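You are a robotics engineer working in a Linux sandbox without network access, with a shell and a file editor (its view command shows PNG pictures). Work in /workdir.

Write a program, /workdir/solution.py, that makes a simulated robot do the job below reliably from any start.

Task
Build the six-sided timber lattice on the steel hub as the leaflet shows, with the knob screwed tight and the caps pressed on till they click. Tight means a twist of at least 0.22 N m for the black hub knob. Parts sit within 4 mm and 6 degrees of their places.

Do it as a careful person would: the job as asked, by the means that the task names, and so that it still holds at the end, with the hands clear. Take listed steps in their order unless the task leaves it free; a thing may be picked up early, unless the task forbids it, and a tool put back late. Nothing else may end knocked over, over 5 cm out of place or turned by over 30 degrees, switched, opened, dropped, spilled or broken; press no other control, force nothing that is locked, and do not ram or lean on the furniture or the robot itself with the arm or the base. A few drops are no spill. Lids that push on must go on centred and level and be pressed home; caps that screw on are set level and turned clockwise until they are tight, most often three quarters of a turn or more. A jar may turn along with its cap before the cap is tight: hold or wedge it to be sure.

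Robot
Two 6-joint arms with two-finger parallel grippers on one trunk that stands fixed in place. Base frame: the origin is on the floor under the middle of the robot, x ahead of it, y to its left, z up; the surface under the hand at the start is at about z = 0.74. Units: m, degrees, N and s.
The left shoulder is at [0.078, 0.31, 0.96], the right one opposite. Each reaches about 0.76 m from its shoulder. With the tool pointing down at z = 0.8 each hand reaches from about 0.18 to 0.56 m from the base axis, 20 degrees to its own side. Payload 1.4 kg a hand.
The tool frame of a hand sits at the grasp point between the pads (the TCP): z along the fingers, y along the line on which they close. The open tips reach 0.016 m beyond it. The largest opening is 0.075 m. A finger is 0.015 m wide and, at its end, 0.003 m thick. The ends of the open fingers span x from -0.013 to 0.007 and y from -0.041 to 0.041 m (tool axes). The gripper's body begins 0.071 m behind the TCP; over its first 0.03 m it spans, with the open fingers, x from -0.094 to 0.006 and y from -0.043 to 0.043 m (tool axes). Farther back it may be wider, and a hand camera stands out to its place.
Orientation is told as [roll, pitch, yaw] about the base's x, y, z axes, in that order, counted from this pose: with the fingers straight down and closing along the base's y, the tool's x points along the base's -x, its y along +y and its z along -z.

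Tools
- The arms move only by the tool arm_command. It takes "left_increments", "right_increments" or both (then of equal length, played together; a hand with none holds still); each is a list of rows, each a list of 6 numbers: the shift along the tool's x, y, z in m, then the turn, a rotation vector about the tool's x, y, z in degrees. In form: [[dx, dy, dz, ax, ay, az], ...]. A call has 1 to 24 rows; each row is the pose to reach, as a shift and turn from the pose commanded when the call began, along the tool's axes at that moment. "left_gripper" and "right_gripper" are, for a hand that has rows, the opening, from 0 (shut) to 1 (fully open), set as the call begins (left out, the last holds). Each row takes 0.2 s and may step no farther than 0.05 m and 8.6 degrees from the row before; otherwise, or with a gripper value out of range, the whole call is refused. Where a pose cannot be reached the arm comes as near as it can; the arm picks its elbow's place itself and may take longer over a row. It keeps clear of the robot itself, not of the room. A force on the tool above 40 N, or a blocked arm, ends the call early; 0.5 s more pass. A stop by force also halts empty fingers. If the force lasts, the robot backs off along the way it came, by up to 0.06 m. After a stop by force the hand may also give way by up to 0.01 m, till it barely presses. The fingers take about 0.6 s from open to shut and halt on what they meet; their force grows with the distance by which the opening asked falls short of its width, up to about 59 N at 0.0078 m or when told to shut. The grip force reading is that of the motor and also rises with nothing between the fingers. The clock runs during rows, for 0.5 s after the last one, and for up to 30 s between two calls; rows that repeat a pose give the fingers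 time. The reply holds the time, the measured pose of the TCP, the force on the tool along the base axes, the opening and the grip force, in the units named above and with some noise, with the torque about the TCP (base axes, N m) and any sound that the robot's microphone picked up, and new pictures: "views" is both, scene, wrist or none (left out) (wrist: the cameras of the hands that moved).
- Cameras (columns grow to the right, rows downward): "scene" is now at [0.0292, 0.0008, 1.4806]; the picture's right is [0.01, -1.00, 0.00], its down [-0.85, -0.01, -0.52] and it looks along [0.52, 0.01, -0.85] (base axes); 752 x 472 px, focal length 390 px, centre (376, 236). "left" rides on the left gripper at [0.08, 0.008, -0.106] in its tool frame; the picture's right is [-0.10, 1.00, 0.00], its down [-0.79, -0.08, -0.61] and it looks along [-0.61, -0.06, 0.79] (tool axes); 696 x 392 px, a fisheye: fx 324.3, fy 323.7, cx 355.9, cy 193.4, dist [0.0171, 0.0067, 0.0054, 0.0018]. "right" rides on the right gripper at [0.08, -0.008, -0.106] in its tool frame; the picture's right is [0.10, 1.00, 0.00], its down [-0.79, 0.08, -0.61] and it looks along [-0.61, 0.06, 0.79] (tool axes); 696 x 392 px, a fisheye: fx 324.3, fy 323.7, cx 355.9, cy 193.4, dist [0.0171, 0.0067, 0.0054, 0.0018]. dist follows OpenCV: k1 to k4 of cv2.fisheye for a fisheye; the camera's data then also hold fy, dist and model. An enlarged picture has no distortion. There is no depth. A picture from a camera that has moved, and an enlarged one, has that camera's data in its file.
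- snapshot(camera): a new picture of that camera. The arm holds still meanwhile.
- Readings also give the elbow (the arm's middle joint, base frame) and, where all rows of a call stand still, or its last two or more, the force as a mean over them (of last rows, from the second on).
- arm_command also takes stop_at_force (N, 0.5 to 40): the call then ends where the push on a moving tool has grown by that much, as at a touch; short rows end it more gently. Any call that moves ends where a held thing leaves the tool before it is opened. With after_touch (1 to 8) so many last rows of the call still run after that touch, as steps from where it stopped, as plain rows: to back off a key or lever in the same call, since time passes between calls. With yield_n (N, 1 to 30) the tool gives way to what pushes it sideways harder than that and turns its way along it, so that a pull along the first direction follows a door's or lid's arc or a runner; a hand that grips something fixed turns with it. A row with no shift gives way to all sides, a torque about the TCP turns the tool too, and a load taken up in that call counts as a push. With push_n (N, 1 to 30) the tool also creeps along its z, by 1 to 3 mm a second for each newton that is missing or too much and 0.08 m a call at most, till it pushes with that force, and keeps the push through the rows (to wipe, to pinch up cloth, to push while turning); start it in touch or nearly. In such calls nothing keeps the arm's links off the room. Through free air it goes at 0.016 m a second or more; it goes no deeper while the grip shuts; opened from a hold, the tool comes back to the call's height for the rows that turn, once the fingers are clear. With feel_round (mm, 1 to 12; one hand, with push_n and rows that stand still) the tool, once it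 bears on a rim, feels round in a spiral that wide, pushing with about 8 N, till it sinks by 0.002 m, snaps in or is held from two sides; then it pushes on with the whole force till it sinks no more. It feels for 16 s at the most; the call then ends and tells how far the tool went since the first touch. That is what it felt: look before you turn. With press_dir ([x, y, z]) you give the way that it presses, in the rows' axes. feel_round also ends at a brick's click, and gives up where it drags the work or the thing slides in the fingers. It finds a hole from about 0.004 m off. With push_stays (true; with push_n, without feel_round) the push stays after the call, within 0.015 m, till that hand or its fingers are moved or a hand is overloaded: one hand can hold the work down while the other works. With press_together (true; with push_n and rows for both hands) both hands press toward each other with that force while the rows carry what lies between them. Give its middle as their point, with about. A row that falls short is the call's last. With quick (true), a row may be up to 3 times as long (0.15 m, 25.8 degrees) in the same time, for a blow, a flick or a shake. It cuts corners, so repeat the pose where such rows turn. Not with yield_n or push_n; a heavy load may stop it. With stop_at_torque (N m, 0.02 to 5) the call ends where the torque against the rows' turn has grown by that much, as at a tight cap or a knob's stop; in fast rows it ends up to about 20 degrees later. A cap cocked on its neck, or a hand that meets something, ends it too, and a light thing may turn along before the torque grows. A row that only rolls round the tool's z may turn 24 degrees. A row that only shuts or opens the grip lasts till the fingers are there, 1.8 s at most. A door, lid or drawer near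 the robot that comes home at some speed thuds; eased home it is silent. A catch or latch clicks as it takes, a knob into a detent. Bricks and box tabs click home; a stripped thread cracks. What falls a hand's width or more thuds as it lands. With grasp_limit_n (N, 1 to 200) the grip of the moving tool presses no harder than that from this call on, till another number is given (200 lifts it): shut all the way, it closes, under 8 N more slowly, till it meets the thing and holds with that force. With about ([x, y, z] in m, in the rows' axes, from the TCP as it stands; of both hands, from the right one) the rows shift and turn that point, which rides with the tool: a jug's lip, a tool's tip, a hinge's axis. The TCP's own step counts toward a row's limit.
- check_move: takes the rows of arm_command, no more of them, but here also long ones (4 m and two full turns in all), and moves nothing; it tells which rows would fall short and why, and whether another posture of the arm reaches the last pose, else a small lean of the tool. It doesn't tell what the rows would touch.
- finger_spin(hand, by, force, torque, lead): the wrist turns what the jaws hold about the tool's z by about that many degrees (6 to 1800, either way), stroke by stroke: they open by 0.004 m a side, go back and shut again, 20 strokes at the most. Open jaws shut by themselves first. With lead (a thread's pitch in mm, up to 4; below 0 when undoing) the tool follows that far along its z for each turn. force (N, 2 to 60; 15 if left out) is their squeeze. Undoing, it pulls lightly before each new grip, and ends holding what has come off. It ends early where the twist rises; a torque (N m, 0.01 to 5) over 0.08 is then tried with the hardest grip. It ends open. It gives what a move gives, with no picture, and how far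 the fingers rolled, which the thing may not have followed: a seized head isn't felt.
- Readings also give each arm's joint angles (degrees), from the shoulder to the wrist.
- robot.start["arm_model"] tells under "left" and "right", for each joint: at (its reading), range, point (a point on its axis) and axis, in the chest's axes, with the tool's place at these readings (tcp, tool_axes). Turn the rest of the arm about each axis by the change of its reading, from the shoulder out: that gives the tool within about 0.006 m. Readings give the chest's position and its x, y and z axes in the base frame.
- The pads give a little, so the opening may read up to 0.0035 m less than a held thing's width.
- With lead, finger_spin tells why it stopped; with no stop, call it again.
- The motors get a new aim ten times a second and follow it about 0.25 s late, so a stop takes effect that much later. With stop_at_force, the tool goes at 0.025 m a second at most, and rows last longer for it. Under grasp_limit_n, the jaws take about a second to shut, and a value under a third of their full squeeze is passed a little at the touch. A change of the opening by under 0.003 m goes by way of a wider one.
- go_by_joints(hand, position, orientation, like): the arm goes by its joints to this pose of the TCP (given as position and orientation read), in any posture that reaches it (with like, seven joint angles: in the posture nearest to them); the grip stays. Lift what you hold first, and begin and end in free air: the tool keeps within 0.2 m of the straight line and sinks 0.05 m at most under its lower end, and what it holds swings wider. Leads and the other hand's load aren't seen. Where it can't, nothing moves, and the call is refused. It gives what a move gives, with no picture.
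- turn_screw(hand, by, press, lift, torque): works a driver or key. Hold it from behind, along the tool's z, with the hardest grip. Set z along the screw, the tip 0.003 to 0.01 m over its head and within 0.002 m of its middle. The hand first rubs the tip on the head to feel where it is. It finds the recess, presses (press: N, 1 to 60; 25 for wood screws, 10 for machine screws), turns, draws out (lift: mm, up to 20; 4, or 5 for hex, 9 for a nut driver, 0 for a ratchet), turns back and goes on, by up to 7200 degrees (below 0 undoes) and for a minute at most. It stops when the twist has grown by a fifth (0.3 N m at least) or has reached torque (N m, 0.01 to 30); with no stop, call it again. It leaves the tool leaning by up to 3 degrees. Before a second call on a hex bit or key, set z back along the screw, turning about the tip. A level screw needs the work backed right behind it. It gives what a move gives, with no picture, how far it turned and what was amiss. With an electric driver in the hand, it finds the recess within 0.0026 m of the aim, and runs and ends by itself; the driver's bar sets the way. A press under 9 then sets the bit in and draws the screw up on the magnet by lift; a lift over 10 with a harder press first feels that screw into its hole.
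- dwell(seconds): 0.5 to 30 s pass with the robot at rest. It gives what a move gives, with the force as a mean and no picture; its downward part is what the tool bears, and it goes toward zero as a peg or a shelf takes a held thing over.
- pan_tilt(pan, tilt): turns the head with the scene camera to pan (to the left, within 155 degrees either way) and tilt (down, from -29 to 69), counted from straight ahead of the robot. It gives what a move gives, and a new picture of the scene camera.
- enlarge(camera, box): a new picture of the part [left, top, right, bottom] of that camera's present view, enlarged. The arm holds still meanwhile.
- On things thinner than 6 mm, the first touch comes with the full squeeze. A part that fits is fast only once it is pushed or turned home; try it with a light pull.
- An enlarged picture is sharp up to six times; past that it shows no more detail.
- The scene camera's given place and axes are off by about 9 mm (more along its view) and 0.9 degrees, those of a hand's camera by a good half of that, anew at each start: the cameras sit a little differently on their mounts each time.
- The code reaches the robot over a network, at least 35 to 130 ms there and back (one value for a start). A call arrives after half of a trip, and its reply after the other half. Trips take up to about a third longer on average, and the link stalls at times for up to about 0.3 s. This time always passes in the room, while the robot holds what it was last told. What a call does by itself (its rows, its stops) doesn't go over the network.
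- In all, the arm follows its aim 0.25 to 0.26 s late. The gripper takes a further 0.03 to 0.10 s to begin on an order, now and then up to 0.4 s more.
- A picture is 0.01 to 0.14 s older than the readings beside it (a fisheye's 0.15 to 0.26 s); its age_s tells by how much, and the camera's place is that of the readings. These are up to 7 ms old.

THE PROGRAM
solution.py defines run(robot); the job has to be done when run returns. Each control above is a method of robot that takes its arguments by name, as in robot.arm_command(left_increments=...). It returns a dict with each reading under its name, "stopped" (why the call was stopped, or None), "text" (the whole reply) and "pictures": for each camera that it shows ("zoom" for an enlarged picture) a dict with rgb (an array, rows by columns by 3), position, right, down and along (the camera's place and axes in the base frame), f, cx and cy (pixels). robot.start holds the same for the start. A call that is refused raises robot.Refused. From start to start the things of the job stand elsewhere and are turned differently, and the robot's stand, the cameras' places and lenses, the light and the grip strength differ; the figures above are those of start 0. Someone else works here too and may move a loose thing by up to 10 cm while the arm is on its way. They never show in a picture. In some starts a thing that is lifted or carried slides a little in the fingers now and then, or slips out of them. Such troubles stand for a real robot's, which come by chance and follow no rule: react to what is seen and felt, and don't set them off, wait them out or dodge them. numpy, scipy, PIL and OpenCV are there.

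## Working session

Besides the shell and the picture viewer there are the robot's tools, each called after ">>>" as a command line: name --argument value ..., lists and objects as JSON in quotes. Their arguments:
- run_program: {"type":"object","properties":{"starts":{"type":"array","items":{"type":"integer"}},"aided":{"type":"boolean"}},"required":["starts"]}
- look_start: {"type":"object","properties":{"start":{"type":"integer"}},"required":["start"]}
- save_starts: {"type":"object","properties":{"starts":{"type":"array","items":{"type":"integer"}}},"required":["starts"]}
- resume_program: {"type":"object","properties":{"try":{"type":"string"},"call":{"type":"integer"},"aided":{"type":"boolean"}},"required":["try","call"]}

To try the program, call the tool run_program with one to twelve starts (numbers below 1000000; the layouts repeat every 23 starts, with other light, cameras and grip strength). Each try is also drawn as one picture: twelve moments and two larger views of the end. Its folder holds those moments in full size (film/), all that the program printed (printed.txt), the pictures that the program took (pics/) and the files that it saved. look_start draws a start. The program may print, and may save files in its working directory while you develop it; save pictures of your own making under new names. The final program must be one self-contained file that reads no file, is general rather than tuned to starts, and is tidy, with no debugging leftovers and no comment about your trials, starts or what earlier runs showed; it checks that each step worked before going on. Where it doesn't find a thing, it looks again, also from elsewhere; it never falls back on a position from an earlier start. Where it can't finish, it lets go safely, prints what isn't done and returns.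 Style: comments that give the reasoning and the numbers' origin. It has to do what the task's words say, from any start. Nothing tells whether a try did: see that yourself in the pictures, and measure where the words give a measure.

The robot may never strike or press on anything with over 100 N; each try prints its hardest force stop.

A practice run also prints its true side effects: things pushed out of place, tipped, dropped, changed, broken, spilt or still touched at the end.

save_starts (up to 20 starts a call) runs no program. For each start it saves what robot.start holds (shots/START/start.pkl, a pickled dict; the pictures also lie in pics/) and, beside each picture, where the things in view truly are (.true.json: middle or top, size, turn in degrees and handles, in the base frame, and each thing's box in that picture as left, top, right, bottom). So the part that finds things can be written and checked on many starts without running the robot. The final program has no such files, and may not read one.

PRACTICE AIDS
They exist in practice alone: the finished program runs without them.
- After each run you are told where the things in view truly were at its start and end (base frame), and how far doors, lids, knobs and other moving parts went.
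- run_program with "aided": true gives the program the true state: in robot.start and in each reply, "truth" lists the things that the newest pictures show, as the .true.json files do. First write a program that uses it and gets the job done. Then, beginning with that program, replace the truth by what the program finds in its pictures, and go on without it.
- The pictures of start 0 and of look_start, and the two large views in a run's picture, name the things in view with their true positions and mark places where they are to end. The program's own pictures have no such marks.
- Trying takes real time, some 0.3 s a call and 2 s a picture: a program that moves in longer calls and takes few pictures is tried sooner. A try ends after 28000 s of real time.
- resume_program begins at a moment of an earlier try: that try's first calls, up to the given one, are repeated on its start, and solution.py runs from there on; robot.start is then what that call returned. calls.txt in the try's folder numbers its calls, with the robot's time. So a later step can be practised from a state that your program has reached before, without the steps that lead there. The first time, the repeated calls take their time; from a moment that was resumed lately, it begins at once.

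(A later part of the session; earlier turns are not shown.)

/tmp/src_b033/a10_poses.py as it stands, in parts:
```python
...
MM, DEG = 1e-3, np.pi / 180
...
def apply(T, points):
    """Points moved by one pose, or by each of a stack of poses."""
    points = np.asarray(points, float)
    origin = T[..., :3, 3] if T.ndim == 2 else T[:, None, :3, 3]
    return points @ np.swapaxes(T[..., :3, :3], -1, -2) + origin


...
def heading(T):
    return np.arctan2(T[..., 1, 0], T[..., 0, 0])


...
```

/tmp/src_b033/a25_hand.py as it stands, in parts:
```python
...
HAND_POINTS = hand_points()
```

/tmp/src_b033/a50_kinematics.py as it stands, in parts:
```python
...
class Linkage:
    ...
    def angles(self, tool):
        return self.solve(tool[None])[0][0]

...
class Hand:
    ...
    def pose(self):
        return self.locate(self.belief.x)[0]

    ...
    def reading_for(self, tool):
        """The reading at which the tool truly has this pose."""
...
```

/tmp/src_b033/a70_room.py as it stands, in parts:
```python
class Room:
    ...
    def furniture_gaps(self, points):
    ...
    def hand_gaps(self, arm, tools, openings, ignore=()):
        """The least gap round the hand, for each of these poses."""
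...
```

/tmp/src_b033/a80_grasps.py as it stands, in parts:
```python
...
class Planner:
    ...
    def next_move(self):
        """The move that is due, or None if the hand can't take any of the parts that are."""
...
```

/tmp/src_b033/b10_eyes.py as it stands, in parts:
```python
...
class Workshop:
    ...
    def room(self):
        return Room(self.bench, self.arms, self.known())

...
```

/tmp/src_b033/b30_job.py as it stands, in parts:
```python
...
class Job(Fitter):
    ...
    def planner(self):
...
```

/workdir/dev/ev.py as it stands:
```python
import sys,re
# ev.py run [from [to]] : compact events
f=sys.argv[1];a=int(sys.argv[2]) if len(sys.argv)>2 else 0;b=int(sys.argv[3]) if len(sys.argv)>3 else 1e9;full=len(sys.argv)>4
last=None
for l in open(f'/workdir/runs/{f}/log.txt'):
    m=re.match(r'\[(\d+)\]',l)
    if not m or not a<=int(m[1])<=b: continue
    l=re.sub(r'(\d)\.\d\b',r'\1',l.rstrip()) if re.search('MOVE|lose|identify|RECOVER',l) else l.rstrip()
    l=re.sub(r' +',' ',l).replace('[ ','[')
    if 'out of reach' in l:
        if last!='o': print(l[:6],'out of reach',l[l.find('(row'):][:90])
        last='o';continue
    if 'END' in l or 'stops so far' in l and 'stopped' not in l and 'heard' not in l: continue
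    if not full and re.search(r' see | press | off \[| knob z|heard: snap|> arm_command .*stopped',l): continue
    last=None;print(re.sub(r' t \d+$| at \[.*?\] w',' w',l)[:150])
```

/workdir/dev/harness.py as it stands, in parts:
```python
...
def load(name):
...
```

```bash
cd /workdir; python3 dev/ev.py 033_start49 520 620 1 | cut -c1-200; ls runs/033_start49/s05[2-9]*.jpg | tr '\n' ' '; cat dev/mont.py
```

```text
[521] see l89 l73 s75 s82 k83 s96 h87 s88 c67 c80 | arm [-0.2 0.3 0.5] hub [0.1 -0.6] 1.2s
[521] after off [-0.0 -0.4 0.1 -0.0 -0.2 0.1] F [3.1 3.4 0.3] op 36.9
[521] MOVE mount lath 13 left seat 5 from [235 576 740] lean 0 tilt 12 w 24 cost 1 w
[524] see l75 c73 c85 | arm [0.6 1.1 -0.3] hub [0.0 0.0] 0.4s
[525] see c65 c81 | arm [-0.2 0.4 0.0] hub [0.0 -0.0] 0.7s
[530] see s92 s61 k69 h83 s93 s75 l98 s91 | arm [-0.5 -0.4 -0.3] hub [0.3 0.3] held [0.0 0.0 0.0 -0.0 0.0 0.0] 1.7s
[530] SETBACK the lath isn't seen in the fingers
[530] RECOVER lath held True op 23 at [505 74 848]
[534] see l91 s81 l69 c73 | arm [1.3 0.8 -0.2] hub [-0.2 -0.1] held [0.1 -0.0 0.0 -0.0 -0.0 0.0] 1.4s
[541] ROUND step 5 missing [] hub [384.6 100.2 18.7] skews [0.8 0.7 0.2 0.4 1.0 1.0]
[541] MOVE mount lath 13 left seat 5 from [266 359 740] lean 0 tilt 0 w 24 cost 2 w
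[542] see l76 s73 s85 l85 s81 c79 | arm [-0.0 0.2 -0.2] hub [0.1 -0.1] 1.7s
[542] lose lath 13 [266 359 740]
[542] identify left lath False [224 315 740]
[542] identify left lath False [248 340 766]
[542] SETBACK a lath isn't where it was
[542] RECOVER lath held False op 36 at [266 359 740]
[549] identify scene lath False [226 316 740]
[549] SETBACK the left hand has no clear way
[551] see l74 l97 s89 s84 s94 l73 k76 s83 c83 c78 | arm [0.2 -0.1 -0.3] hub [-0.0 -0.1] 1.5s
[552] identify left lath False [230 317 740]
[553] identify left lath False [225 336 766]
[553] SETBACK a joint of the left arm is at its end
[553] SETBACK the left hand has no clear way
[553] SETBACK a joint of the left arm is at its end
[554] see l75 l85 s83 s98 s79 k72 l89 s68 c81 c84 | arm [-0.5 -0.1 -0.1] hub [-0.0 -0.1] 1.7s
[555] see l89 s85 k71 s78 h69 l92 s93 s87 | arm [-0.6 0.4 -0.4] hub [0.1 -0.1] 1.3s
[559] see | arm [0.0 0.0 0.0] hub [0.0 0.0] 0.2s
[560] see | arm [0.0 0.0 0.0] hub [0.0 0.0] 0.2s
[560] ROUND step 5 missing [(13, 'lath')] hub [384.8 100.0 18.6] skews [0.8 0.7 0.1 0.5 0.9 1.0]
[560] SETBACK no part for step 5 can be taken
[564] identify scene lath False [226 316 740]
[564] SETBACK the left hand has no clear way
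[565] see l78 l83 s92 s71 s87 k76 l62 s83 c86 c75 | arm [0.3 0.4 0.4] hub [0.0 -0.2] 1.6s
[566] identify left lath False [231 315 740]
[567] identify left lath False [236 350 766]
[567] SETBACK the left hand has no clear way
[567] SETBACK the left hand has no clear way
[570] see k75 l94 h88 s98 s96 s66 s84 l94 c75 c76 | arm [1.0 -0.6 -0.4] hub [-0.2 0.2] 1.7s
[571] identify right lath False [263 364 740]
[572] identify right lath False [269 300 766]
[575] see l99 s86 c74 c80 c73 | arm [-0.5 0.8 -0.0] hub [-0.0 0.0] 0.8s
[576] see l97 s71 s77 l92 s52 l92 | arm [-0.4 -0.3 -0.2] hub [0.1 0.1] 1.1s
[580] see l96 s82 s74 l87 k71 s97 s72 l97 | arm [1.3 -0.1 -0.3] hub [-0.2 0.1] 1.5s
[581] see | arm [0.0 0.0 0.0] hub [0.0 0.0] 0.1s
[581] ROUND step 5 missing [(13, 'lath')] hub [384.5 100.3 18.6] skews [0.8 0.7 0.1 0.5 0.9 1.0]
[581] SETBACK no part for step 5 can be taken
[585] identify scene lath False [226 316 740]
[586] see l92 s83 l85 s89 c76 c80 c80 c81 | arm [-0.5 -0.1 0.1] hub [0.1 0.0] 0.9s
[586] identify left lath False [264 358 740]
[586] identify left lath True [215 304 766] [210 299 744 -1 3 46]
[586] ROUND step 5 missing [] hub [384.7 100.3 18.7] skews [0.8 0.6 0.1 0.5 0.9 1.0]
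[586] MOVE carry lath 13 left to [237 346] from [210 299 744] lean 4 tilt 26 w 24 cost 2 w
[587] see l79 s85 l80 s97 s82 k81 l97 s78 l76 c80 | arm [0.8 0.2 0.0] hub [-0.0 -0.1] 1.6s
[588] see l90 s87 l88 s83 k94 l77 l59 | arm [0.1 0.2 0.0] hub [0.0 -0.0] 1.4s
[592] see L59 l91 s81 c78 c75 c68 | arm [0.8 0.3 0.3] hub [0.1 -0.0] held [-0.5 0.0 -0.1 0.0 -0.0 -0.0] 1.0s
[596] MOVE mount lath 13 left seat 5 from [234 344 740] lean 0 tilt 12 w 24 cost 1 w
[597] see l91 s81 l77 c78 c74 c79 | arm [0.0 1.0 -0.3] hub [-0.0 0.0] 0.9s
[598] see l86 l75 c80 c81 c87 | arm [0.6 -0.4 -0.0] hub [0.0 0.0] 0.9s
[603] see L99 s92 s59 k68 h70 s85 s84 l99 s89 | arm [-0.1 0.8 0.1] hub [-0.0 -0.1] held [-0.3 0.0 0.0 -0.0 0.3 0.1] 1.6s
[605] see L100 s97 s69 k80 h76 s88 s76 l87 s78 | arm [-0.1 -0.3 -0.3] hub [0.0 0.0] held [-0.0 -0.0 0.0 0.0 -0.0 -0.0] 2.1s
[608] lined off [-0.5 -0.6 25.2 -0.1 -0.0 -0.3] F [-3.9 0.5 -0.8] op 23.1
[610] press 4 0 dz -0.7 F [1.1 0.3 4.1]
[611] see L97 s97 s78 k88 h75 s82 s77 l99 s98 | arm [0.2 0.3 0.5] hub [-0.0 -0.1] held [0.0 -0.0 0.0 0.0 0.0 -0.0] 1.4s
[612] slid off [-0.1 0.0 0.8 0.1 0.1 -0.0] F [0.7 0.1 -0.2] op 22.9
[616] see l82 s79 s82 k69 h85 s91 l96 | arm [-0.1 0.2 -0.4] hub [0.3 -0.5] 1.3s
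[616] after off [0.3 -0.2 0.2 -0.0 -0.1 0.1] F [-1.0 1.1 -0.2] op 36.9
[620] ROUND step 6 missing [] hub [384.6 100.1 18.7] skews [0.9 0.6 0.1 0.5 0.9 1.0]
[620] MOVE mount cap 14 left seat 3 from [331 302 740] lean 0 tilt 0 w 19 cost 1 w
runs/033_start49/s0521.jpg runs/033_start49/s0524.jpg runs/033_start49/s0525.jpg runs/033_start49/s0530.jpg runs/033_start49/s0534.jpg runs/033_start49/s0542.jpg runs/033_start49/s0542i.jpg runs/033_start49/s0549i.jpg runs/033_start49/s0551.jpg runs/033_start49/s0552i.jpg runs/033_start49/s0553i.jpg runs/033_start49/s0554.jpg runs/033_start49/s0555.jpg runs/033_start49/s0559.jpg runs/033_start49/s0560.jpg runs/033_start49/s0564i.jpg runs/033_start49/s0565.jpg runs/033_start49/s0566i.jpg runs/033_start49/s0567i.jpg runs/033_start49/s0570.jpg runs/033_start49/s0571i.jpg runs/033_start49/s0572i.jpg runs/033_start49/s0575.jpg runs/033_start49/s0576.jpg runs/033_start49/s0580.jpg runs/033_start49/s0581.jpg runs/033_start49/s0585i.jpg runs/033_start49/s0586.jpg runs/033_start49/s0586i.jpg runs/033_start49/s0587.jpg runs/033_start49/s0588.jpg runs/033_start49/s0592.jpg runs/033_start49/s0597.jpg runs/033_start49/s0598.jpg import sys
from PIL import Image, ImageDraw
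def mont(files,cols,out,w=None):
    ims=[Image.open(f).convert('RGB') for f in files]
    if w: ims=[i.resize((w,int(i.height*w/i.width)),Image.LANCZOS) for i in ims]
    W=max(i.width for i in ims);H=max(i.height for i in ims)
    M=Image.new('RGB',(W*cols,H*((len(ims)+cols-1)//cols)))
    for k,(i,f) in enumerate(zip(ims,files)):
        ImageDraw.Draw(i).text((3,3),f.split('/')[-1],fill=(255,255,0));M.paste(i,((k%cols)*W,(k//cols)*H))
    M.save(out)
if __name__=='__main__': mont(sys.argv[3:],int(sys.argv[1]),'/tmp/m.png',int(sys.argv[2]) or None)
```

```bash
cd /workdir/runs/033_start49; python3 ../../dev/mont.py 2 0 s0524.jpg s0525.jpg s0530.jpg s0534.jpg s0542.jpg s0549i.jpg
```

```text
(no output)
```

View /tmp/m.png

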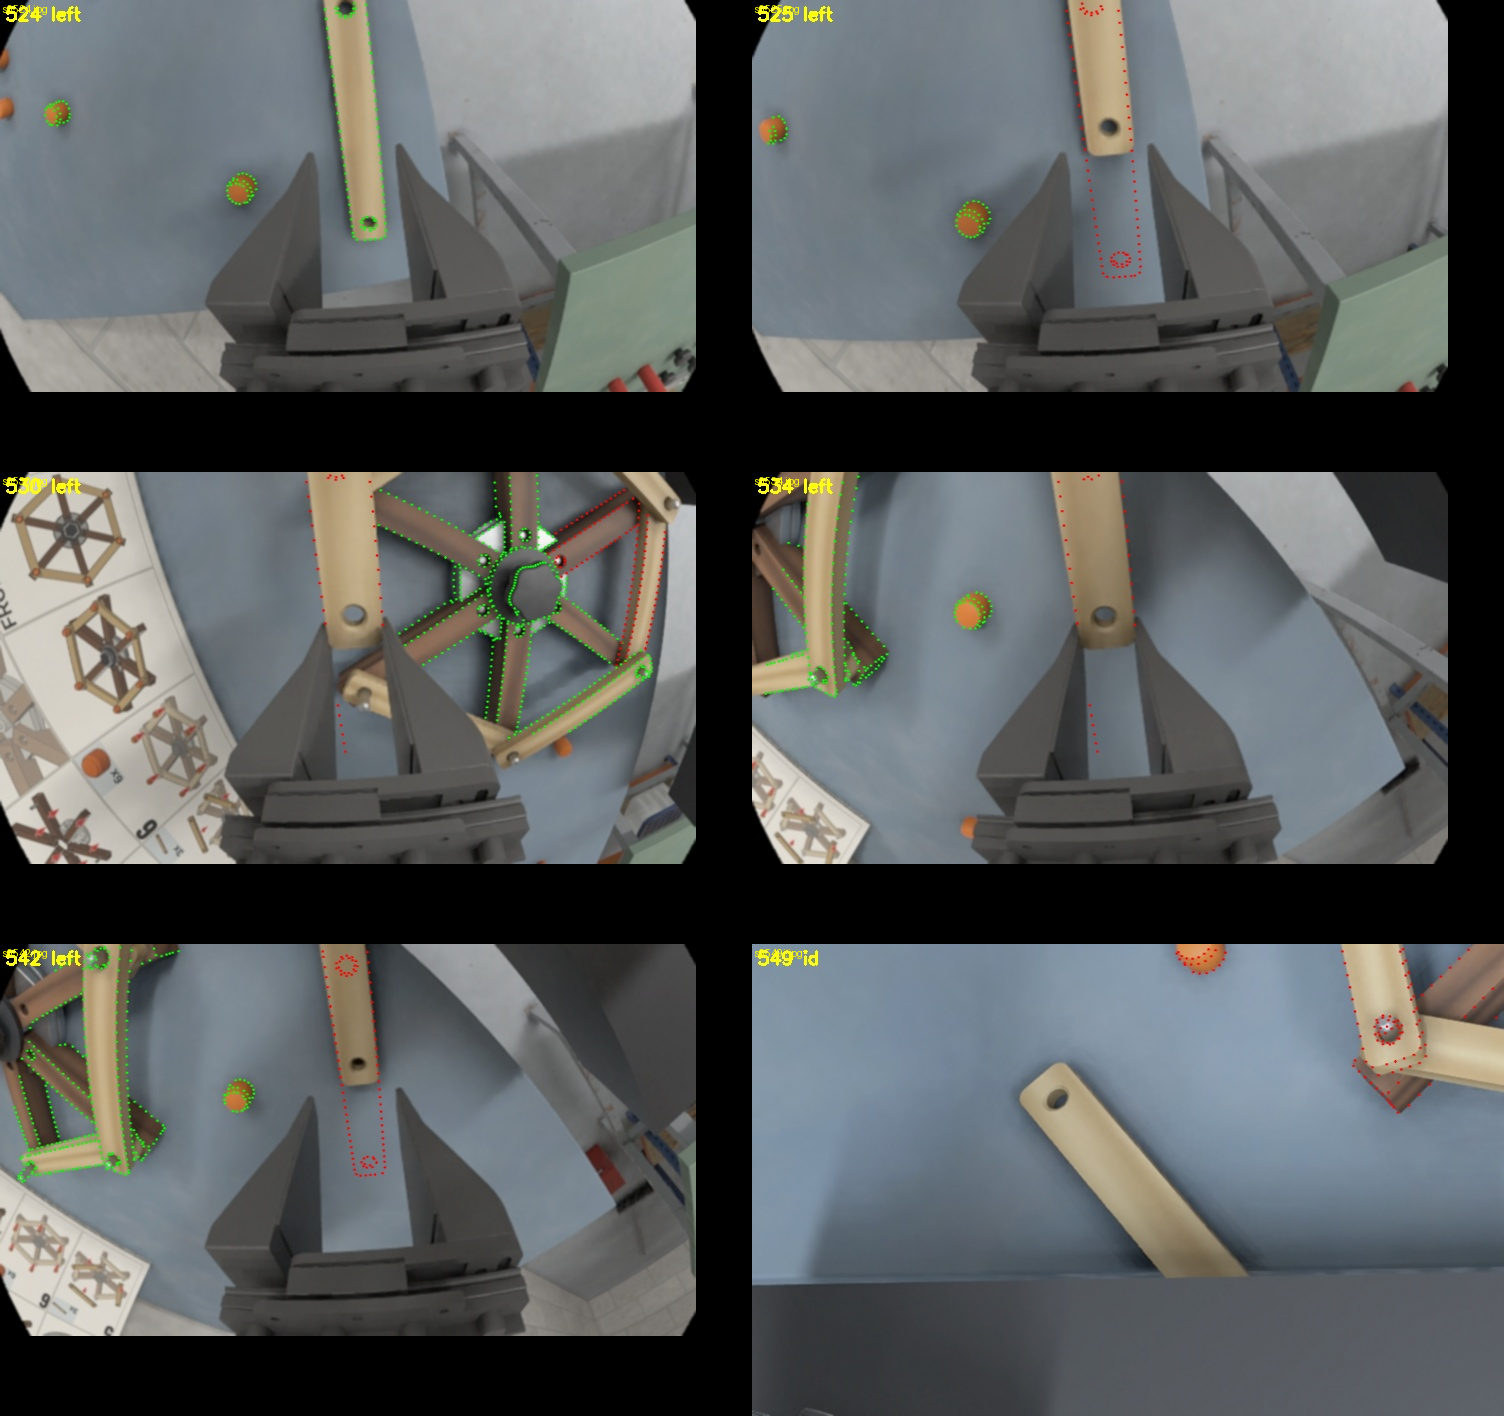

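```bash
cd /workdir; cat src/a60_bench.py src/a70_room.py src/a25_hand.py
```

```text
# ----------------------------------------------------------------------------
# The bench and the leaflet that stands on it
# ----------------------------------------------------------------------------

class Bench:
    """The bench's corners and the leaflet's foot. They are kept as pixels of the head's camera,
    so that they follow what is learnt about that camera later on."""

    CELL = 4 * MM

    def __init__(self, picture, camera):
        self.picture, self.camera = picture, camera
        xs, ys = np.arange(0.05, 1.2, self.CELL), np.arange(-1, 1, self.CELL)
        cells = np.transpose(grid(xs, ys, [TABLE]))
        pixels = self.pixels(cells)
        blue, pale, dark = (picture.sample(picture.tones[name], pixels.reshape(len(xs), -1, 2)) > 0.5
                            for name in ("bench", "lath", "spoke"))
        # A row of parts may cut the blue in two, so their colours join it up.
        joined = ndimage.binary_closing(blue | pale | dark, np.ones((3, 3)))
        blue &= self.largest(joined & picture.inside(pixels).reshape(blue.shape), 7)
        corners = cv2.boxPoints(cv2.minAreaRect(cells[blue.ravel(), :2].astype(np.float32)))
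        self.corner_pixels = self.pixels(np.c_[corners, np.full(4, TABLE)])
        # The leaflet is the only thing on the bench that is more than 12 cm across. It leans
        # back, so its nearest edge in the picture is its foot.
        sheet = self.largest(~blue & (self.inside(cells[:, :2]) > 0).reshape(blue.shape), 31)
        self.foot_pixels = None
        if sheet.any():
            columns = np.flatnonzero(sheet.any(0))
            x, y = xs[sheet.argmax(0)[columns]], ys[columns]
            near = x < np.median(x) + 0.03
            for tolerance in (15 * MM, 8 * MM, 8 * MM):
                line = np.polyfit(y[near], x[near], 1)
                near = abs(np.polyval(line, y) - x) < tolerance
            ends = y[near][[0, -1]]
            self.foot_pixels = self.pixels(np.c_[np.polyval(line, ends), ends, np.full(2, TABLE)])

    @staticmethod
    def largest(mask, width):
        """The largest patch of the mask that is at least so many cells wide."""
        labels, _ = ndimage.label(cv2.morphologyEx(mask.astype(np.uint8), cv2.MORPH_OPEN, np.ones((width, width)),
                                                   borderValue=0))
        return labels == 1 + np.argmax(np.bincount(labels.ravel(), minlength=2)[1:])

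    def eye(self):
        return self.picture.pose @ stepped(self.camera.belief.x[self.camera.index])

    def pixels(self, points):
        return self.picture.project(apply(inverse(self.eye()), points))

    def corners(self):
        return self.picture.ground(self.eye(), self.corner_pixels)[:, :2]

    def inside(self, points):
        """How far these points (x, y) are inside the bench's edges."""
        corners = self.corners()
        middles = (corners + np.roll(corners, 1, 0)) / 2
        inward = unit(corners.mean(0) - middles)
        return (points @ inward.T - (middles * inward).sum(1)).min(-1)

    def behind_leaflet(self, points):
        """How far these points (x, y) are behind the leaflet's foot, and how far between its ends."""
        if self.foot_pixels is None:
            return np.full((2,) + points.shape[:-1], -1.0)
        ends = self.picture.ground(self.eye(), self.foot_pixels)[:, :2]
        along, offsets = unit(ends[1] - ends[0]), points - ends.mean(0)
        return offsets @ (along[1], -along[0]), norm(ends[1] - ends[0]) / 2 - abs(offsets @ along)

    def in_view(self, points, camera):
        """Whether a part may be seen at these points: the leaflet's drawings of parts don't count."""
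        depth, between_ends = self.behind_leaflet(points)
        eye = camera[:2, 3]
        at_foot = points + (eye - points) * (np.maximum(depth, 0) / (depth - self.behind_leaflet(eye)[0]))[:, None]
        # Rising toward the camera, the sheet covers a wedge that widens a little faster than the rays do.
        covered = (depth > 0) & (np.maximum(between_ends, self.behind_leaflet(at_foot)[1]) > 0)
        return (self.inside(points) > 0) & ~covered

class Room:
    """What a hand can bump into."""

    FAR = 30 * MM   # larger gaps aren't told apart

    def __init__(self, bench, arms, things):
        self.bench, self.feet = bench, [arm.linkage.base[:2] for arm in arms]
        self.things = {thing: (thing.kind.shape, thing.pose) for thing in things}

    def furniture_gaps(self, points):
        x, y, z = points.T
        depth, between_ends = self.bench.behind_leaflet(points[:, :2])
        # The leaflet is 0.27 m high and leans back by 30 degrees or more; 8 mm are for its fit.
        leaflet = np.max([-between_ends, (z - TABLE) * np.sin(28 * DEG) - depth * np.cos(28 * DEG), z - TABLE - 0.27], 0)
        # The robot's own plate and the arms' feet, as check_move shows them, and whatever stands beside the bench.
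        plate = np.max([x - 0.165, abs(y) - 0.44, z - 0.87], 0)
        feet = [np.maximum(norm(points[:, :2] - foot) - 0.06, z - 1.04) for foot in self.feet]
        sides = self.bench.corners()[:, 1]
        beside = np.maximum(np.minimum(y - sides.min(), sides.max() - y) + 0.1, z - 0.92)
        return np.min([leaflet - 8 * MM, plate, beside, *feet], 0)

    def part_gaps(self, points, ignore=()):
        gaps = np.full(len(points), self.FAR)
        low = np.flatnonzero(points[:, 2] < TABLE + 0.11)
        for thing, (shape, place) in self.things.items():
            if thing not in ignore:
                near = low[norm(points[low] - apply(place, shape.middle)) < shape.radius + self.FAR]
                gaps[near] = np.minimum(gaps[near], shape.gap(apply(inverse(place), points[near])))
        return gaps

    def hand_gaps(self, arm, tools, openings, ignore=()):
        """The least gap round the hand, for each of these poses."""
        points = apply(tools, HAND_POINTS[:, :3])
        points += (np.asarray(openings).reshape(-1, 1) * HAND_POINTS[:, 3])[..., None] * tools[:, None, :3, 1]
        listed = points.reshape(-1, 3)
        gaps = np.minimum(self.furniture_gaps(listed), self.part_gaps(listed, ignore)).reshape(len(tools), -1)
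        # The fingertips are meant to come near the bench.
        heights = points[..., 2] - TABLE
        gaps = np.minimum(gaps, heights + 10 * MM * ((HAND_POINTS[:, 2] > -5 * MM) & (heights > 0)))
        # A degree of error in the hand's turn shows more, the farther back a point lies.
        gaps -= 0.02 * norm(HAND_POINTS[:, :3] - FINGER_TIP * UP)
        # The forearm, 0.1 m thick, runs from the wrist toward the shoulder.
        wrist = apply(tools, [arm.linkage.wrist])
        forearm = wrist + np.array([0, 0.08, 0.16, 0.24])[:, None] * unit(arm.linkage.base - wrist) * (1, 1, 0)
        depth, between_ends = self.bench.behind_leaflet(forearm[..., :2])
        leaflet = np.maximum(-between_ends, (forearm[..., 2] - TABLE) / 2 - depth * np.cos(30 * DEG))
        return np.minimum(gaps.min(1), leaflet.min(1) - 0.05)

    def load_gaps(self, kind, places, ignore=()):
        """The least gap round a part, apart from the bench under it, for each of these poses."""
        points = apply(places, kind.shape.points).reshape(-1, 3)
        return np.minimum(self.furniture_gaps(points), self.part_gaps(points, ignore)).reshape(len(places), -1).min(1)

    def gaps(self, arm, tools, opening):
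        """The least gap round the hand and what it holds, for each of these poses."""
        gaps = self.hand_gaps(arm, tools, opening, [arm.held])
        if not arm.held:
            return gaps
        places, kind = tools @ arm.held.local, arm.held.kind
        return np.min([gaps, self.load_gaps(kind, places, [arm.held]), apply(places, kind.shape.points)[..., 2].min(1) - TABLE], 0)

# The hand, in its tool frame, from pictures of it and from the data sheet. A finger is a
# triangular plate, upright in front and slanting away behind; y counts from its pad.
FINGER_FRONT = MM * np.array([(6.3, 2.9, 16), (6.4, 5.6, 0), (7.3, 7.7, -14), (6.6, 14.8, -29), (6.9, 21.2, -45)])
FINGER_BACK = MM * np.array([(-4.8, 0.1, 16), (-11.8, 0, 8), (-19.5, 0.2, 0), (-44, 0.9, -15)])
FINGER_TIP = 16 * MM
FULL_OPENING = 75 * MM


def finger_shape(side):
    shape, mirror = Shape(), np.array([1, side, 1])
    front, back = FINGER_FRONT * mirror, FINGER_BACK * mirror
    tip = front[0] * (1, 0, 1)
    for edge, other in ((front, side * Y - X), (back, 2 * side * Y - X)):
        for a, b in zip(edge, edge[1:]):
            shape.line(a, b, X, other)
    shape.line(tip, front[0], X, UP, 3, 3)
    shape.line(tip, back[0], -side * Y, UP)
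    root = MM * mirror * np.array([(6.5, 0, -70), (6.5, 23.5, -52), (6.5, 23.5, -70), (-94, 0, -48), (-94, 23.5, -70)])
    shape.hull(np.vstack([tip, front[:3], back[:3], front[2] * (1, 0, 1)]))
    shape.hull(np.vstack([front[2:], back[2:], front[2] * (1, 0, 1), root]))
    return shape.done()


def palm_shape():
    shape = Shape()
    shape.block(-94 * MM, 8 * MM, 60 * MM, -100 * MM, -58 * MM)
    return shape.done()


FINGERS = [Kind("finger", 2, 0, finger_shape(side), 0, np.zeros(3), np.zeros(3)) for side in (-1, 1)]
PALM = palm_shape()


def hand_points():
    """Points on the hand's outside: x, y, z, and their shift along y for each unit of opening."""
    depths = np.array([16, 12, 8, 3, -3, -10, -18, -27, -36, -46])
    thickness = np.interp(-depths * MM, -FINGER_FRONT[:, 2], FINGER_FRONT[:, 1]) / MM
    back = np.interp(-depths, (-16, 0, 29, 46), (-7, -26, -64, -94))
    points = [(x, side * y, z, side / 2) for side in (-1, 1) for z, outer, behind in zip(depths, thickness, back)
              for x in (6.5, behind) for y in (0, outer)]
    points += [(x, side * y, z, side / 2) for side in (-1, 1) for x, z in ((0, 16), (-38, -9), (-48, -17), (-58, -25))
               for y in (0, np.interp(-z, -depths, thickness))]
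    palm, wrist = box_points((-94, -60, -26, 8), (-60, -30, 0, 30, 60), (-58,)), box_points((-94, 8), (-45, 45), (-100, -170))
    camera = box_points((64, 96), (-26, 0, 26), (-96, -130))
    points += [(*point, 0) for point in np.vstack([palm, wrist, camera])]
    return np.array(points) * (MM, MM, MM, 1)


HAND_POINTS = hand_points()
```

```bash
cd /workdir; python3 dev/ev.py 033_start48 543 590 1 | cut -c1-200 | grep -v "^\[5[67][0-9]\] \(see\|press\|lined\|slid\|after\)"; sed -n 85,156p src/a50_kinematics.py; grep -h "out of reach" runs/0[23]*/log.txt | sed 's/.*out of reach/oor/' | cut -c1-120 | sort | uniq -c | sort -rn | head -20
```

```text
[543] see l55 l69 s50 s70 k77 s86 l91 l86 c88 | arm [-0.0 0.1 -0.2] hub [0.1 0.2] 1.7s
[543] after off [-0.1 0.1 0.1 0.0 0.1 -0.0] F [-2.5 -2.1 -0.9] op 36.8
[543] MOVE mount lath 9 right seat 3 from [276 -497 740] lean 0 tilt 24 w 24 cost 1 w
[545] see l85 | arm [-0.1 0.1 -0.5] hub [-0.0 -0.0] 0.2s
[546] see l86 | arm [0.6 0.2 -0.4] hub [0.0 0.0] 0.3s
[547]  out of reach (row 4: the arm would meet the robot's body; short by 0.004 m and 0.0 degrees)
[547] SETBACK the right arm fell short
[547] RECOVER lath held False op 36 at [276 -497 740]
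[553] ROUND step 5 missing [] hub [369.6 -20.1 -11.8] skews [1.2 0.9 1.0 1.2 1.1 1.0]
[553] MOVE mount lath 9 right seat 3 from [276 -497 740] lean 0 tilt 12 w 24 cost 1 w
[554] see l66 l86 | arm [-0.4 -0.1 -0.0] hub [-0.0 -0.0] 0.4s
[555] see l87 | arm [-0.1 0.0 -0.2] hub [-0.0 -0.0] 0.3s
[556]  out of reach (row 5: the arm would meet the robot's body; short by 0.009 m and 0.0 degrees)
[556] SETBACK the right arm fell short
[556] RECOVER lath held False op 35 at [276 -497 740]
[562] ROUND step 5 missing [] hub [369.6 -20.1 -11.8] skews [1.2 0.9 1.0 1.2 1.1 1.0]
[562] MOVE mount lath 10 right seat 1 from [530 -264 740] lean 0 tilt 24 w 24 cost 1 w
[581] see l82 s70 k85 s96 h82 s83 l94 s63 c81 c79 | arm [0.1 -0.1 0.1] hub [0.1 0.2] 1.6s
[581] after off [0.3 0.1 -0.0 0.1 0.0 -0.1] F [0.8 0.8 -1.5] op 36.7
[581] MOVE mount lath 9 right seat 3 from [276 -497 740] lean 0 tilt 24 w 24 cost 2 w
[583] see l85 | arm [0.7 0.4 -0.4] hub [-0.0 0.0] 0.3s
[584] see l82 | arm [-0.1 0.3 -0.7] hub [-0.0 -0.0] 0.3s
[589] see L93 s96 s86 l75 k83 s83 s90 l93 s69 c85 c74 | arm [-0.1 -0.7 0.9] hub [-0.1 0.1] held [0.5 -0.1 -0.8 -1.1 0.0 0.0] 1.7s
    same for postures that are near each other. The filter learns all that from the pictures."""

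    REST = spread(0.7, 0.1)
    TYPICAL = np.array([0, 30, 85, 50, 90, 0]) * DEG

    def __init__(self, belief, start, name):
        self.belief, self.name = belief, name
        self.side = 1 if name == "left" else -1
        self.linkage = Linkage(start, name)
        self.offsets = belief.add(np.array([1, 1.2, 1.2, 3, 3, 3]) * DEG)
        self.ratios = belief.add(np.full(6, 0.008))
        self.bending = belief.add(np.array([0, 0.2, 0.25, 0.7, 0.7, 0]) * DEG)   # for each N m
        self.foot = belief.add(spread(12, 0.7))
        self.rest = belief.add(self.REST)
        self.load, self.joints = 0.0, None
        self.fingers = [Frame(belief, np.eye(4), self) for _ in FINGERS]
        for finger, kind in zip(self.fingers, FINGERS):
            finger.kind = kind
        self.read(start)
        self.camera = Camera(name, belief, inverse(self.reading) @ Picture(start["pictures"][name]).pose, self, spread(4, 0.4))

    def read(self, reply):
        joints = np.radians(reply[self.name + "_joint angles"])[self.linkage.used]
        if self.joints is not None:
            self.belief.fade(self.rest, self.REST, np.exp(-norm(joints - self.joints) / 0.6))
        self.joints = joints
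        rotation = Rotation.from_euler("xyz", reply[self.name + "_orientation"], degrees=True).as_matrix()
        self.reading = pose(rotation @ FINGERS_DOWN, reply[self.name + "_position"])
        self.opening = reply[self.name + "_opening"]
        self.force = np.array(reply.get(self.name + "_mean force", reply[self.name + "_wrist_force"]))
        self.torque = np.array(reply[self.name + "_torque"])
        for finger, way in zip(self.fingers, (-0.5, 0.5)):
            finger.anchor = shift(y=way * self.opening)
        self.located = None

    def model(self, joints, reading, x):
        """The true pose that goes with a reading, and its twist for a change of the state."""
        linkage = self.linkage
        sweep, torques = joints - self.TYPICAL, linkage.weight(joints, self.load)
        T, jacobian, _ = linkage.forward(joints + x[self.offsets] + x[self.ratios] * sweep + x[self.bending] * torques)
        jacobian[:3] += np.cross(T[:3, 3], jacobian[3:].T).T
        foot = shift(*linkage.base)
        T = foot @ stepped(x[self.foot]) @ inverse(foot) @ T @ inverse(linkage.forward(joints)[0]) @ reading
        J = np.zeros((6, len(x)))
        J[:, self.offsets], J[:, self.ratios], J[:, self.bending] = jacobian, jacobian * sweep, jacobian * torques
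        J[:, self.foot], J[:, self.rest] = twist(foot), twist(T)
        return T @ stepped(x[self.rest]), J

    def locate(self, x):
        if self.located is None or not np.array_equal(x, self.located[0]):
            self.located = x.copy(), self.model(self.joints, self.reading, x)
        return self.located[1]

    @property
    def pose(self):
        return self.locate(self.belief.x)[0]

    def reach(self, tools):
        """Linkage.solve for true poses, with the errors of a typical posture."""
        x, linkage = self.belief.x, self.linkage
        foot = shift(*linkage.base)
        errors = x[self.offsets] + x[self.bending] * linkage.weight(self.TYPICAL, self.load)
        return linkage.solve(foot @ inverse(stepped(x[self.foot])) @ inverse(foot) @ tools, errors)

    def reading_for(self, tool):
        """The reading at which the tool truly has this pose."""
        reading = tool
        for _ in range(3):
            joints = self.linkage.angles(reading)
            reading = reading @ inverse(self.model(joints, reading, self.belief.x)[0]) @ tool
        return reading

     52 oor, approached as far as the arm can: row 1 (row 1: joint 6 at its end (1 is at the shoulder); short by 0.001 m and 7.0
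     38 oor, approached as far as the arm can: row 2 (row 2: joint 6 at its end (1 is at the shoulder); short by 0.002 m and 5.0
     27 oor, approached as far as the arm can: row 2 (row 2: joint 6 at its end (1 is at the shoulder); short by 0.001 m and 5.0
     20 oor, approached as far as the arm can: row 1 (row 1: joint 6 at its end (1 is at the shoulder); short by 0.002 m and 7.0
     14 oor, approached as far as the arm can: row 3 (row 3: joint 6 at its end (1 is at the shoulder); short by 0.002 m and 5.0
     12 oor, approached as far as the arm can: row 1 (row 1: joint 6 at its end (1 is at the shoulder); short by 0.002 m and 6.0
     10 oor, approached as far as the arm can: row 1 (row 1: joint 6 at its end (1 is at the shoulder); short by 0.001 m and 8.0
     10 oor, approached as far as the arm can: row 1 (row 1: joint 6 at its end (1 is at the shoulder); short by 0.001 m and 6.0
      7 oor, approached as far as the arm can: row 1 (row 1: the arm would meet the robot's body; short by 0.047 m and 2.0 degre
      7 oor, approached as far as the arm can: row 1 (row 1: the arm would meet the robot's body; short by 0.043 m and 2.0 degre
      6 oor, approached as far as the arm can: row 3 (row 3: joint 6 at its end (1 is at the shoulder); short by 0.003 m and 4.0
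      6 oor, approached as far as the arm can: row 3 (row 3: joint 6 at its end (1 is at the shoulder); short by 0.001 m and 3.0
      6 oor, approached as far as the arm can: row 1 (row 1: the arm would meet the robot's body; short by 0.044 m and 2.0 degre
      5 oor, approached as far as the arm can: row 3 (row 3: joint 6 at its end (1 is at the shoulder); short by 0.002 m and 4.0
      5 oor, approached as far as the arm can: row 2 (row 2: joint 6 at its end (1 is at the shoulder); short by 0.002 m and 4.0
      5 oor, approached as far as the arm can: row 1 (row 1: joint 6 at its end (1 is at the shoulder); short by 0.032 m and 2.0
      4 oor, approached as far as the arm can: row 3 (row 3: joint 6 at its end (1 is at the shoulder); short by 0.003 m and 5.0
      4 oor, approached as far as the arm can: row 2 (row 2: joint 6 at its end (1 is at the shoulder); short by 0.003 m and 5.0
      4 oor, approached as far as the arm can: row 1 (row 1: the arm would meet the robot's body; short by 0.028 m and 7.0 degre
      4 oor, approached as far as the arm can: row 1 (row 1: joint 6 at its end (1 is at the shoulder); short by 0.007 m and 4.0
```

```bash
cd /workdir/dev; cat > t_b.py <<'EOF'
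from st import *
for n in (543,553,581):
    job=load('../runs/033_start48/state_%d.pkl'%n);m=job.planner().next_move();A=m.arm
    T=m.part.pose@m.grasp;r=A.reading_for(T)
    P=apply(r,HAND_POINTS[:,:3]);room=job.room()
    print(n,m.action,A.name,'yaw',heading(T)/DEG,'joints',A.linkage.angles(r)/DEG,'gap',room.hand_gaps(A,T[None],.036,[m.part])*1e3,'base',A.linkage.base*1e3)
    g=room.furniture_gaps(P);k=np.argsort(g)[:3];print(g[k]*1e3,P[k]*1e3,HAND_POINTS[k,:3]*1e3,'wrist',apply(r,A.linkage.wrist)*1e3)
EOF
OMP_NUM_THREADS=1 python3 t_b.py; grep -l "robot's body" ../runs/0[23]*/log.txt; sed -n 1,84p ../src/a50_kinematics.py
```

```text
543 mount right yaw 116.68548689455152 joints [-42.8  15.2 147.9  -7.0 101.6  16.3] gap [11.4] base [  59.8 -300.0  960.0]
[-2.2  3.1 11.8] [[ 162.8 -386.0  837.5]
 [ 168.1 -400.2  807.0]
 [ 176.8 -411.0  851.6]] [[  96.0  -26.0 -130.0]
 [  96.0  -26.0  -96.0]
 [  64.0  -26.0 -130.0]] wrist [ 241.7 -468.4  930.2]
553 mount right yaw 116.74082164265332 joints [-43.5  17.1 142.4   7.9  97.5  16.9] gap [11.4] base [  59.8 -300.0  960.0]
[-6.4 -4.3  8.5] [[ 158.4 -378.5  863.6]
 [ 160.7 -386.7  830.7]
 [ 173.5 -405.6  871.4]] [[  96.0  -26.0 -130.0]
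 [  96.0  -26.0  -96.0]
 [  64.0  -26.0 -130.0]] wrist [ 245.1 -475.9  931.4]
581 mount right yaw 116.82855464419325 joints [-45.0  19.5 141.1  -5.0 100.7  14.1] gap [11.4] base [  59.8 -300.0  960.0]
[11.1 16.4 25.2] [[ 176.1 -413.4  837.5]
 [ 181.4 -427.6  807.0]
 [ 190.2 -438.3  851.6]] [[  96.0  -26.0 -130.0]
 [  96.0  -26.0  -96.0]
 [  64.0  -26.0 -130.0]] wrist [ 255.3 -495.5  930.1]
../runs/022_start1/log.txt
../runs/022_start10/log.txt
../runs/022_start2/log.txt
../runs/022_start5/log.txt
../runs/022_start7/log.txt
../runs/022_start8/log.txt
../runs/031_start32/log.txt
../runs/033_start48/log.txt

# ----------------------------------------------------------------------------
# The arms' kinematics
# ----------------------------------------------------------------------------

class Linkage:
    """One arm as robot.start["arm_model"] describes it, in the base frame."""

    def __init__(self, start, hand):
        model = start["arm_model"][hand]
        chest = pose(np.array(start["chest axes"]).T, start["chest position"])
        self.used = [i for i, (low, high) in enumerate(model["range"]) if high > low]
        self.zero = np.radians(model["at"])[self.used]
        self.low, self.high = np.radians(model["range"])[self.used].T
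        self.points = apply(chest, model["point"])[self.used]
        self.axes = unit(np.array(model["axis"])[self.used] @ chest[:3, :3].T)
        u, _, vt = np.linalg.svd(np.array(model["tool_axes"]).T)
        self.tool = chest @ pose(u @ vt, model["tcp"])
        # Stretched straight up, the arm shows the lengths that the closed solution needs.
        self.upright = np.array([0, 0, 0, 0, 90 * DEG, 0])
        tool, jacobian, points = self.forward(self.upright)
        self.signs = np.sign((jacobian[3:].T * [UP, Y, Y, Y, X, UP]).sum(1))
        self.base = np.r_[points[0, :2], points[1, 2]]
        self.shoulder = points[1, 0] - points[0, 0]
        self.upper, self.fore = np.diff(points[1:4, [2, 0]], axis=0) @ (1, 1j)
        wrist = np.r_[points[5, :2], points[4, 2]]
        self.neck = wrist[2] - points[3, 2]
        self.wrist = apply(inverse(tool), wrist)

    def forward(self, joints):
        """The tool's pose, its Jacobian (shift and turn per joint), and the joints' places."""
        T, points, axes = np.eye(4), [], []
        for point, axis, angle in zip(self.points, self.axes, joints - self.zero):
            points.append(T[:3, :3] @ point + T[:3, 3])
            axes.append(T[:3, :3] @ axis)
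            rotation = turn(axis * angle)
            T = T @ pose(rotation, point - rotation @ point)
        T = T @ self.tool
        points, axes = np.array(points), np.array(axes)
        return T, np.vstack([np.cross(axes, T[:3, 3] - points).T, axes.T]), points

    def solve(self, tools, errors=np.zeros(6)):
        """Joint readings, elbow up, for a stack of poses, and each one's room (in radians) to the
        nearest joint limit or to the stretched elbow; below 0 the pose is out of reach."""
        x, y, z = (apply(tools, [self.wrist])[:, 0] - self.base).T
        azimuth = np.arctan2(y, x)
        axes = (spin(-azimuth) @ tools)[:, :3, :3]
        pitch = np.arctan2(axes[:, 0, 2], axes[:, 2, 2]) % (2 * np.pi)
        # In the arm's plane, places are complex numbers: up is real, outward imaginary.
        reach = z + 1j * (np.hypot(x, y) - self.shoulder) - self.neck * np.exp(1j * pitch)
        upper, fore = abs(self.upper), abs(self.fore)
        cosine = (abs(reach) ** 2 - upper ** 2 - fore ** 2) / (2 * upper * fore)
        # Near the full stretch the joints race and the robot's own solver may give up, so the arm
        # is called stretched at a bend of 18 degrees, 6 mm short of it, and never sent below 14.
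        bend = np.arccos(np.clip(cosine, -1, 1))
        slack = np.where(cosine > 1, 1 - cosine, bend) - max(self.signs[2] * errors[2], 0) - 18 * DEG
        bend = np.maximum(bend, 14 * DEG)
        shoulder = wrap(np.angle(reach / (upper + fore * np.exp(1j * bend)) / self.upper))
        elbow = bend - np.angle(self.fore / self.upper)
        joints = self.upright - errors + self.signs * np.c_[
            azimuth, shoulder, elbow, pitch - shoulder - elbow,
            -np.arcsin(np.clip(axes[:, 1, 2], -1, 1)), np.arctan2(axes[:, 1, 0], axes[:, 1, 1])]
        return joints, np.minimum(np.minimum(joints - self.low, self.high - joints).min(1), slack)

    def within(self, joints):
        """These joint angles, kept off the limits by the 1.5 degrees that a command may be off."""
        return np.clip(joints, self.low + 1.5 * DEG, self.high - 1.5 * DEG)

    def angles(self, tool):
        return self.solve(tool[None])[0][0]

    def weight(self, joints, load):
        """The torques that the arm's own weight (a guess from its looks) and a load in kg put on the joints."""
        tool, jacobian, points = self.forward(joints)
        masses = np.array([1.3, 1.0, 0.4, 0.4, 0.7, load])
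        places = np.array([(points[1] + points[2]) / 2, (points[2] + points[3]) / 2, points[3], points[5],
                           apply(tool, (-0.04, 0, -0.1)), tool[:3, 3]])
        levers = np.cross(places[None] - points[:, None], -9.81 * UP) * jacobian[3:].T[:, None]
        return (levers.sum(2) * (np.arange(6)[:, None] <= (1, 2, 3, 4, 5, 5))) @ masses


class Hand:
    """Where a hand truly is. The readings come from the motors; the truth differs by joint offsets,
    gear ratios, bending under weight, the place of the arm's foot, and a small rest that is the
```

```bash
cd /workdir/dev; cat rp.py; sed -n 1,75p ../src/a20_shapes.py; sed -n 540,552p ../runs/033_start49/calls.txt; ls ../runs/033_start49/*.pkl | grep _5
```

```text
import sys
_a=sys.argv;__name__='rp'
exec(open('fake.py').read().split('def main')[0])
import st;st.dump=lambda *a:None
_f=Arm.follow
def follow(s,readings,*a,**k):
    j,room=s.linkage.solve(np.array(readings));i=room.argmin()
    print('   follow',s.name,len(readings),'end',readings[-1][:3,3]*1e3,np.round(j[-1]/DEG).astype(int),'minroom %.0f at %d'%(room[i]/DEG,i),np.round(j[i]/DEG).astype(int) if room[i]<5*DEG else '')
    return _f(s,readings,*a,**k)
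Arm.follow=follow
_G['t']=0
def rp(run,n):
    import re
    fs=sorted(int(re.findall(r'state_(\d+)',f)[0]) for f in glob.glob(f'../runs/{run}/state_*.pkl'));n=max(k for k in fs if k<=n)
    job=load(f'../runs/{run}/state_{n}.pkl');_G['n']=n;job.robot=Fake(job,0)
    print('state',n,[(a.name,np.round(a.joints/DEG).astype(int)) for a in job.arms]);return job
def pic(run,n,cam):
    import json
    from PIL import Image
    fs=sorted(glob.glob(f'../runs/{run}/pics/*_{cam}.png'),key=lambda f:abs(int(os.path.basename(f).split('_')[0])-n));print(fs[0])
    d=json.load(open(fs[0][:-4]+'.json'));d['rgb']=np.array(Image.open(fs[0]).convert('RGB'));return d
def pic_at(run,arm):
    import json
    from PIL import Image
    want=(arm.reading@arm.camera.anchor)[:3,3]
    f=min(glob.glob(f'../runs/{run}/pics/*_{arm.name}.json'),key=lambda f:norm(np.array(json.load(open(f))['position'])-want))
    d=json.load(open(f));print(f,norm(np.array(d['position'])-want));d['rgb']=np.array(Image.open(f[:-5]+'.png').convert('RGB'));return d
_j=Outline.judge
def judge(s,place):
    _j(s,place)
    if _G.get('j'):
        hit = ramp(s.trust, 0, 0.5) * ramp(np.abs(s.misfit()) / max(1, 0.35 * s.scale), 1.6, 0.8)
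        tells = s.weight[:, None] * (s.across[:, :3] @ place[:3, :2]) ** 2;tells += 0.02 * tells.sum(1, keepdims=True)
        print('   judge',s.kind.name,len(s),'q',np.round(hit@tells/tells.sum(0)*100),'detail %.2f'%s.detail,'share %.2f scale %.1f'%(s.share,s.scale));_G['o']=s,hit,tells
Outline.judge=judge
def show_hits(sight,box=None,k=3):
    s,hit,tells=_G['o'];im=cv2.resize(np.ascontiguousarray(sight.picture.colour[...,::-1]).astype(np.uint8),None,fx=k,fy=k,interpolation=cv2.INTER_CUBIC);im=(255*(im/255.)**.7).astype(np.uint8)
    for p,h,t in zip(s.pixel,hit,tells[:,0]/tells[:,0].sum()): cv2.circle(im,tuple(int(a) for a in np.round(((p+.5)*k-.5)*16)),int(16+600*t),(0,int(255*h),int(255*(1-h))),1,cv2.LINE_AA,4)
    if box: im=im[box[1]*k:box[3]*k,box[0]*k:box[2]*k]
    cv2.imwrite('/tmp/m.png',im)

# ----------------------------------------------------------------------------
# Shapes: the edges that a camera can see, and the solids that hide them
# ----------------------------------------------------------------------------

class Shape:
    """Sample points along a thing's edges, each with its tangent and its two faces."""

    SPACING = 2 * MM

    def __init__(self):
        self.samples = []    # rows: point, tangent, normal, normal, weight, toned
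        self.rods = []       # upright cylinders, whose outline depends on the view
        self.solids = []     # convex bodies, as planes
        self.corners = []    # the same, as corners
        self.toned = True    # whether what is added now has the thing's main colour

    def line(self, a, b, one, other, weight=1.0, count=None):
        a, b = np.array(a, float), np.array(b, float)
        count = count or max(1, round(norm(b - a) / self.SPACING))
        for part in (np.arange(count) + 0.75) / (count + 0.5):
            self.samples.append(np.r_[a + part * (b - a), unit(b - a), one, other, weight, self.toned])

    def ring(self, x, y, radius, z, one, other, weight=1.0, count=20, arc=(0, 2 * np.pi)):
        """A level circle; the faces' normals are given as (outward, upward)."""
        for angle in arc[0] + (np.arange(count) + 0.5) / count * (arc[1] - arc[0]):
            out = np.array([np.cos(angle), np.sin(angle), 0])
            self.samples.append(np.r_[np.array([x, y, z]) + radius * out, np.cross(UP, out),
                                      unit(one[0] * out + one[1] * UP),
                                      unit(other[0] * out + other[1] * UP), weight, self.toned])

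    def hull(self, corners):
        self.corners.append(np.array(corners, float))
        self.solids.append(np.unique(ConvexHull(corners).equations.round(7), axis=0) * [1, 1, 1, -1])

    def prism(self, outline, bottom, top):
        self.hull([(x, y, z) for x, y in outline for z in (bottom, top)])

    def block(self, x0, x1, half, bottom, top):
        self.prism(itertools.product((x0, x1), (-half, half)), bottom, top)

    def rod(self, x, y, radius, bottom, top, weight=1.0, count=6):
        angles = np.arange(12) * np.pi / 6
        self.prism(np.c_[x + radius * np.cos(angles), y + radius * np.sin(angles)], bottom, top)
        for part in (np.arange(count) + 0.75) / (count + 0.5):
            self.rods.append([x, y, bottom + part * (top - bottom), radius, weight, self.toned])

    def pin(self, x, y, bottom, top, chamfer, weight=1.0, count=6):
        """A rod with a chamfered end."""
        self.rod(x, y, PIN_RADIUS, bottom, top - chamfer, weight, count)
        self.ring(x, y, PIN_RADIUS, top - chamfer, (1, 0), (1, 1), weight, 16)
        self.ring(x, y, PIN_RADIUS - chamfer, top, (1, 1), (0, 1), weight / 2, 10)

    def done(self):
        self.samples = np.array(self.samples).reshape(-1, 14)
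        self.rods = np.array(self.rods).reshape(-1, 6)
        self.fine = np.r_[self.samples[:, 13], np.tile(self.rods[:, 5], 2)] == 0
        corners = np.vstack(self.corners)
        self.points = np.vstack([corners[::1 + len(corners) // 60], self.samples[::6, :3]])
        self.middle = (corners.min(0) + corners.max(0)) / 2
        self.radius = norm(corners - self.middle).max()
        return self

    def edges(self, eye):
        """Points, tangents, outward directions (zero unless the point is on the rim of the
        main colour), weights and whether they face the eye, all in the thing's own frame."""
        point, tangent, one, other, weight, toned = np.split(self.samples, [3, 6, 9, 12, 13], axis=1)
        sight = unit(eye - point)
        a, b = (one * sight).sum(1), (other * sight).sum(1)
        # Beside a face that is seen edge-on there are two edges in one place.
        facing = np.maximum(a, b) > 0.12
        outward = (one + other) * toned * (np.minimum(a, b) < 0)[:, None]
        toward = eye[:2] - self.rods[:, :2]
        distance = np.maximum(norm(toward), 1e-6)
        half = np.arccos(np.clip(self.rods[:, 3] / distance, 0, 1))
540 1266.2 s pan_tilt
541 1266.3 s enlarge
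542 1272.6 s arm_command
543 1277.1 s arm_command
544 1278.3 s arm_command
545 1280.0 s arm_command
546 1283.7 s arm_command
547 1284.9 s pan_tilt
548 1285.0 s enlarge
549 1286.5 s enlarge
550 1292.6 s arm_command
551 1293.6 s arm_command
552 1295.4 s enlarge
../runs/033_start49/state_501.pkl
../runs/033_start49/state_52.pkl
../runs/033_start49/state_521.pkl
../runs/033_start49/state_530.pkl
../runs/033_start49/state_541.pkl
../runs/033_start49/state_542.pkl
../runs/033_start49/state_560.pkl
../runs/033_start49/state_581.pkl
../runs/033_start49/state_586.pkl
../runs/033_start49/state_596.pkl
```

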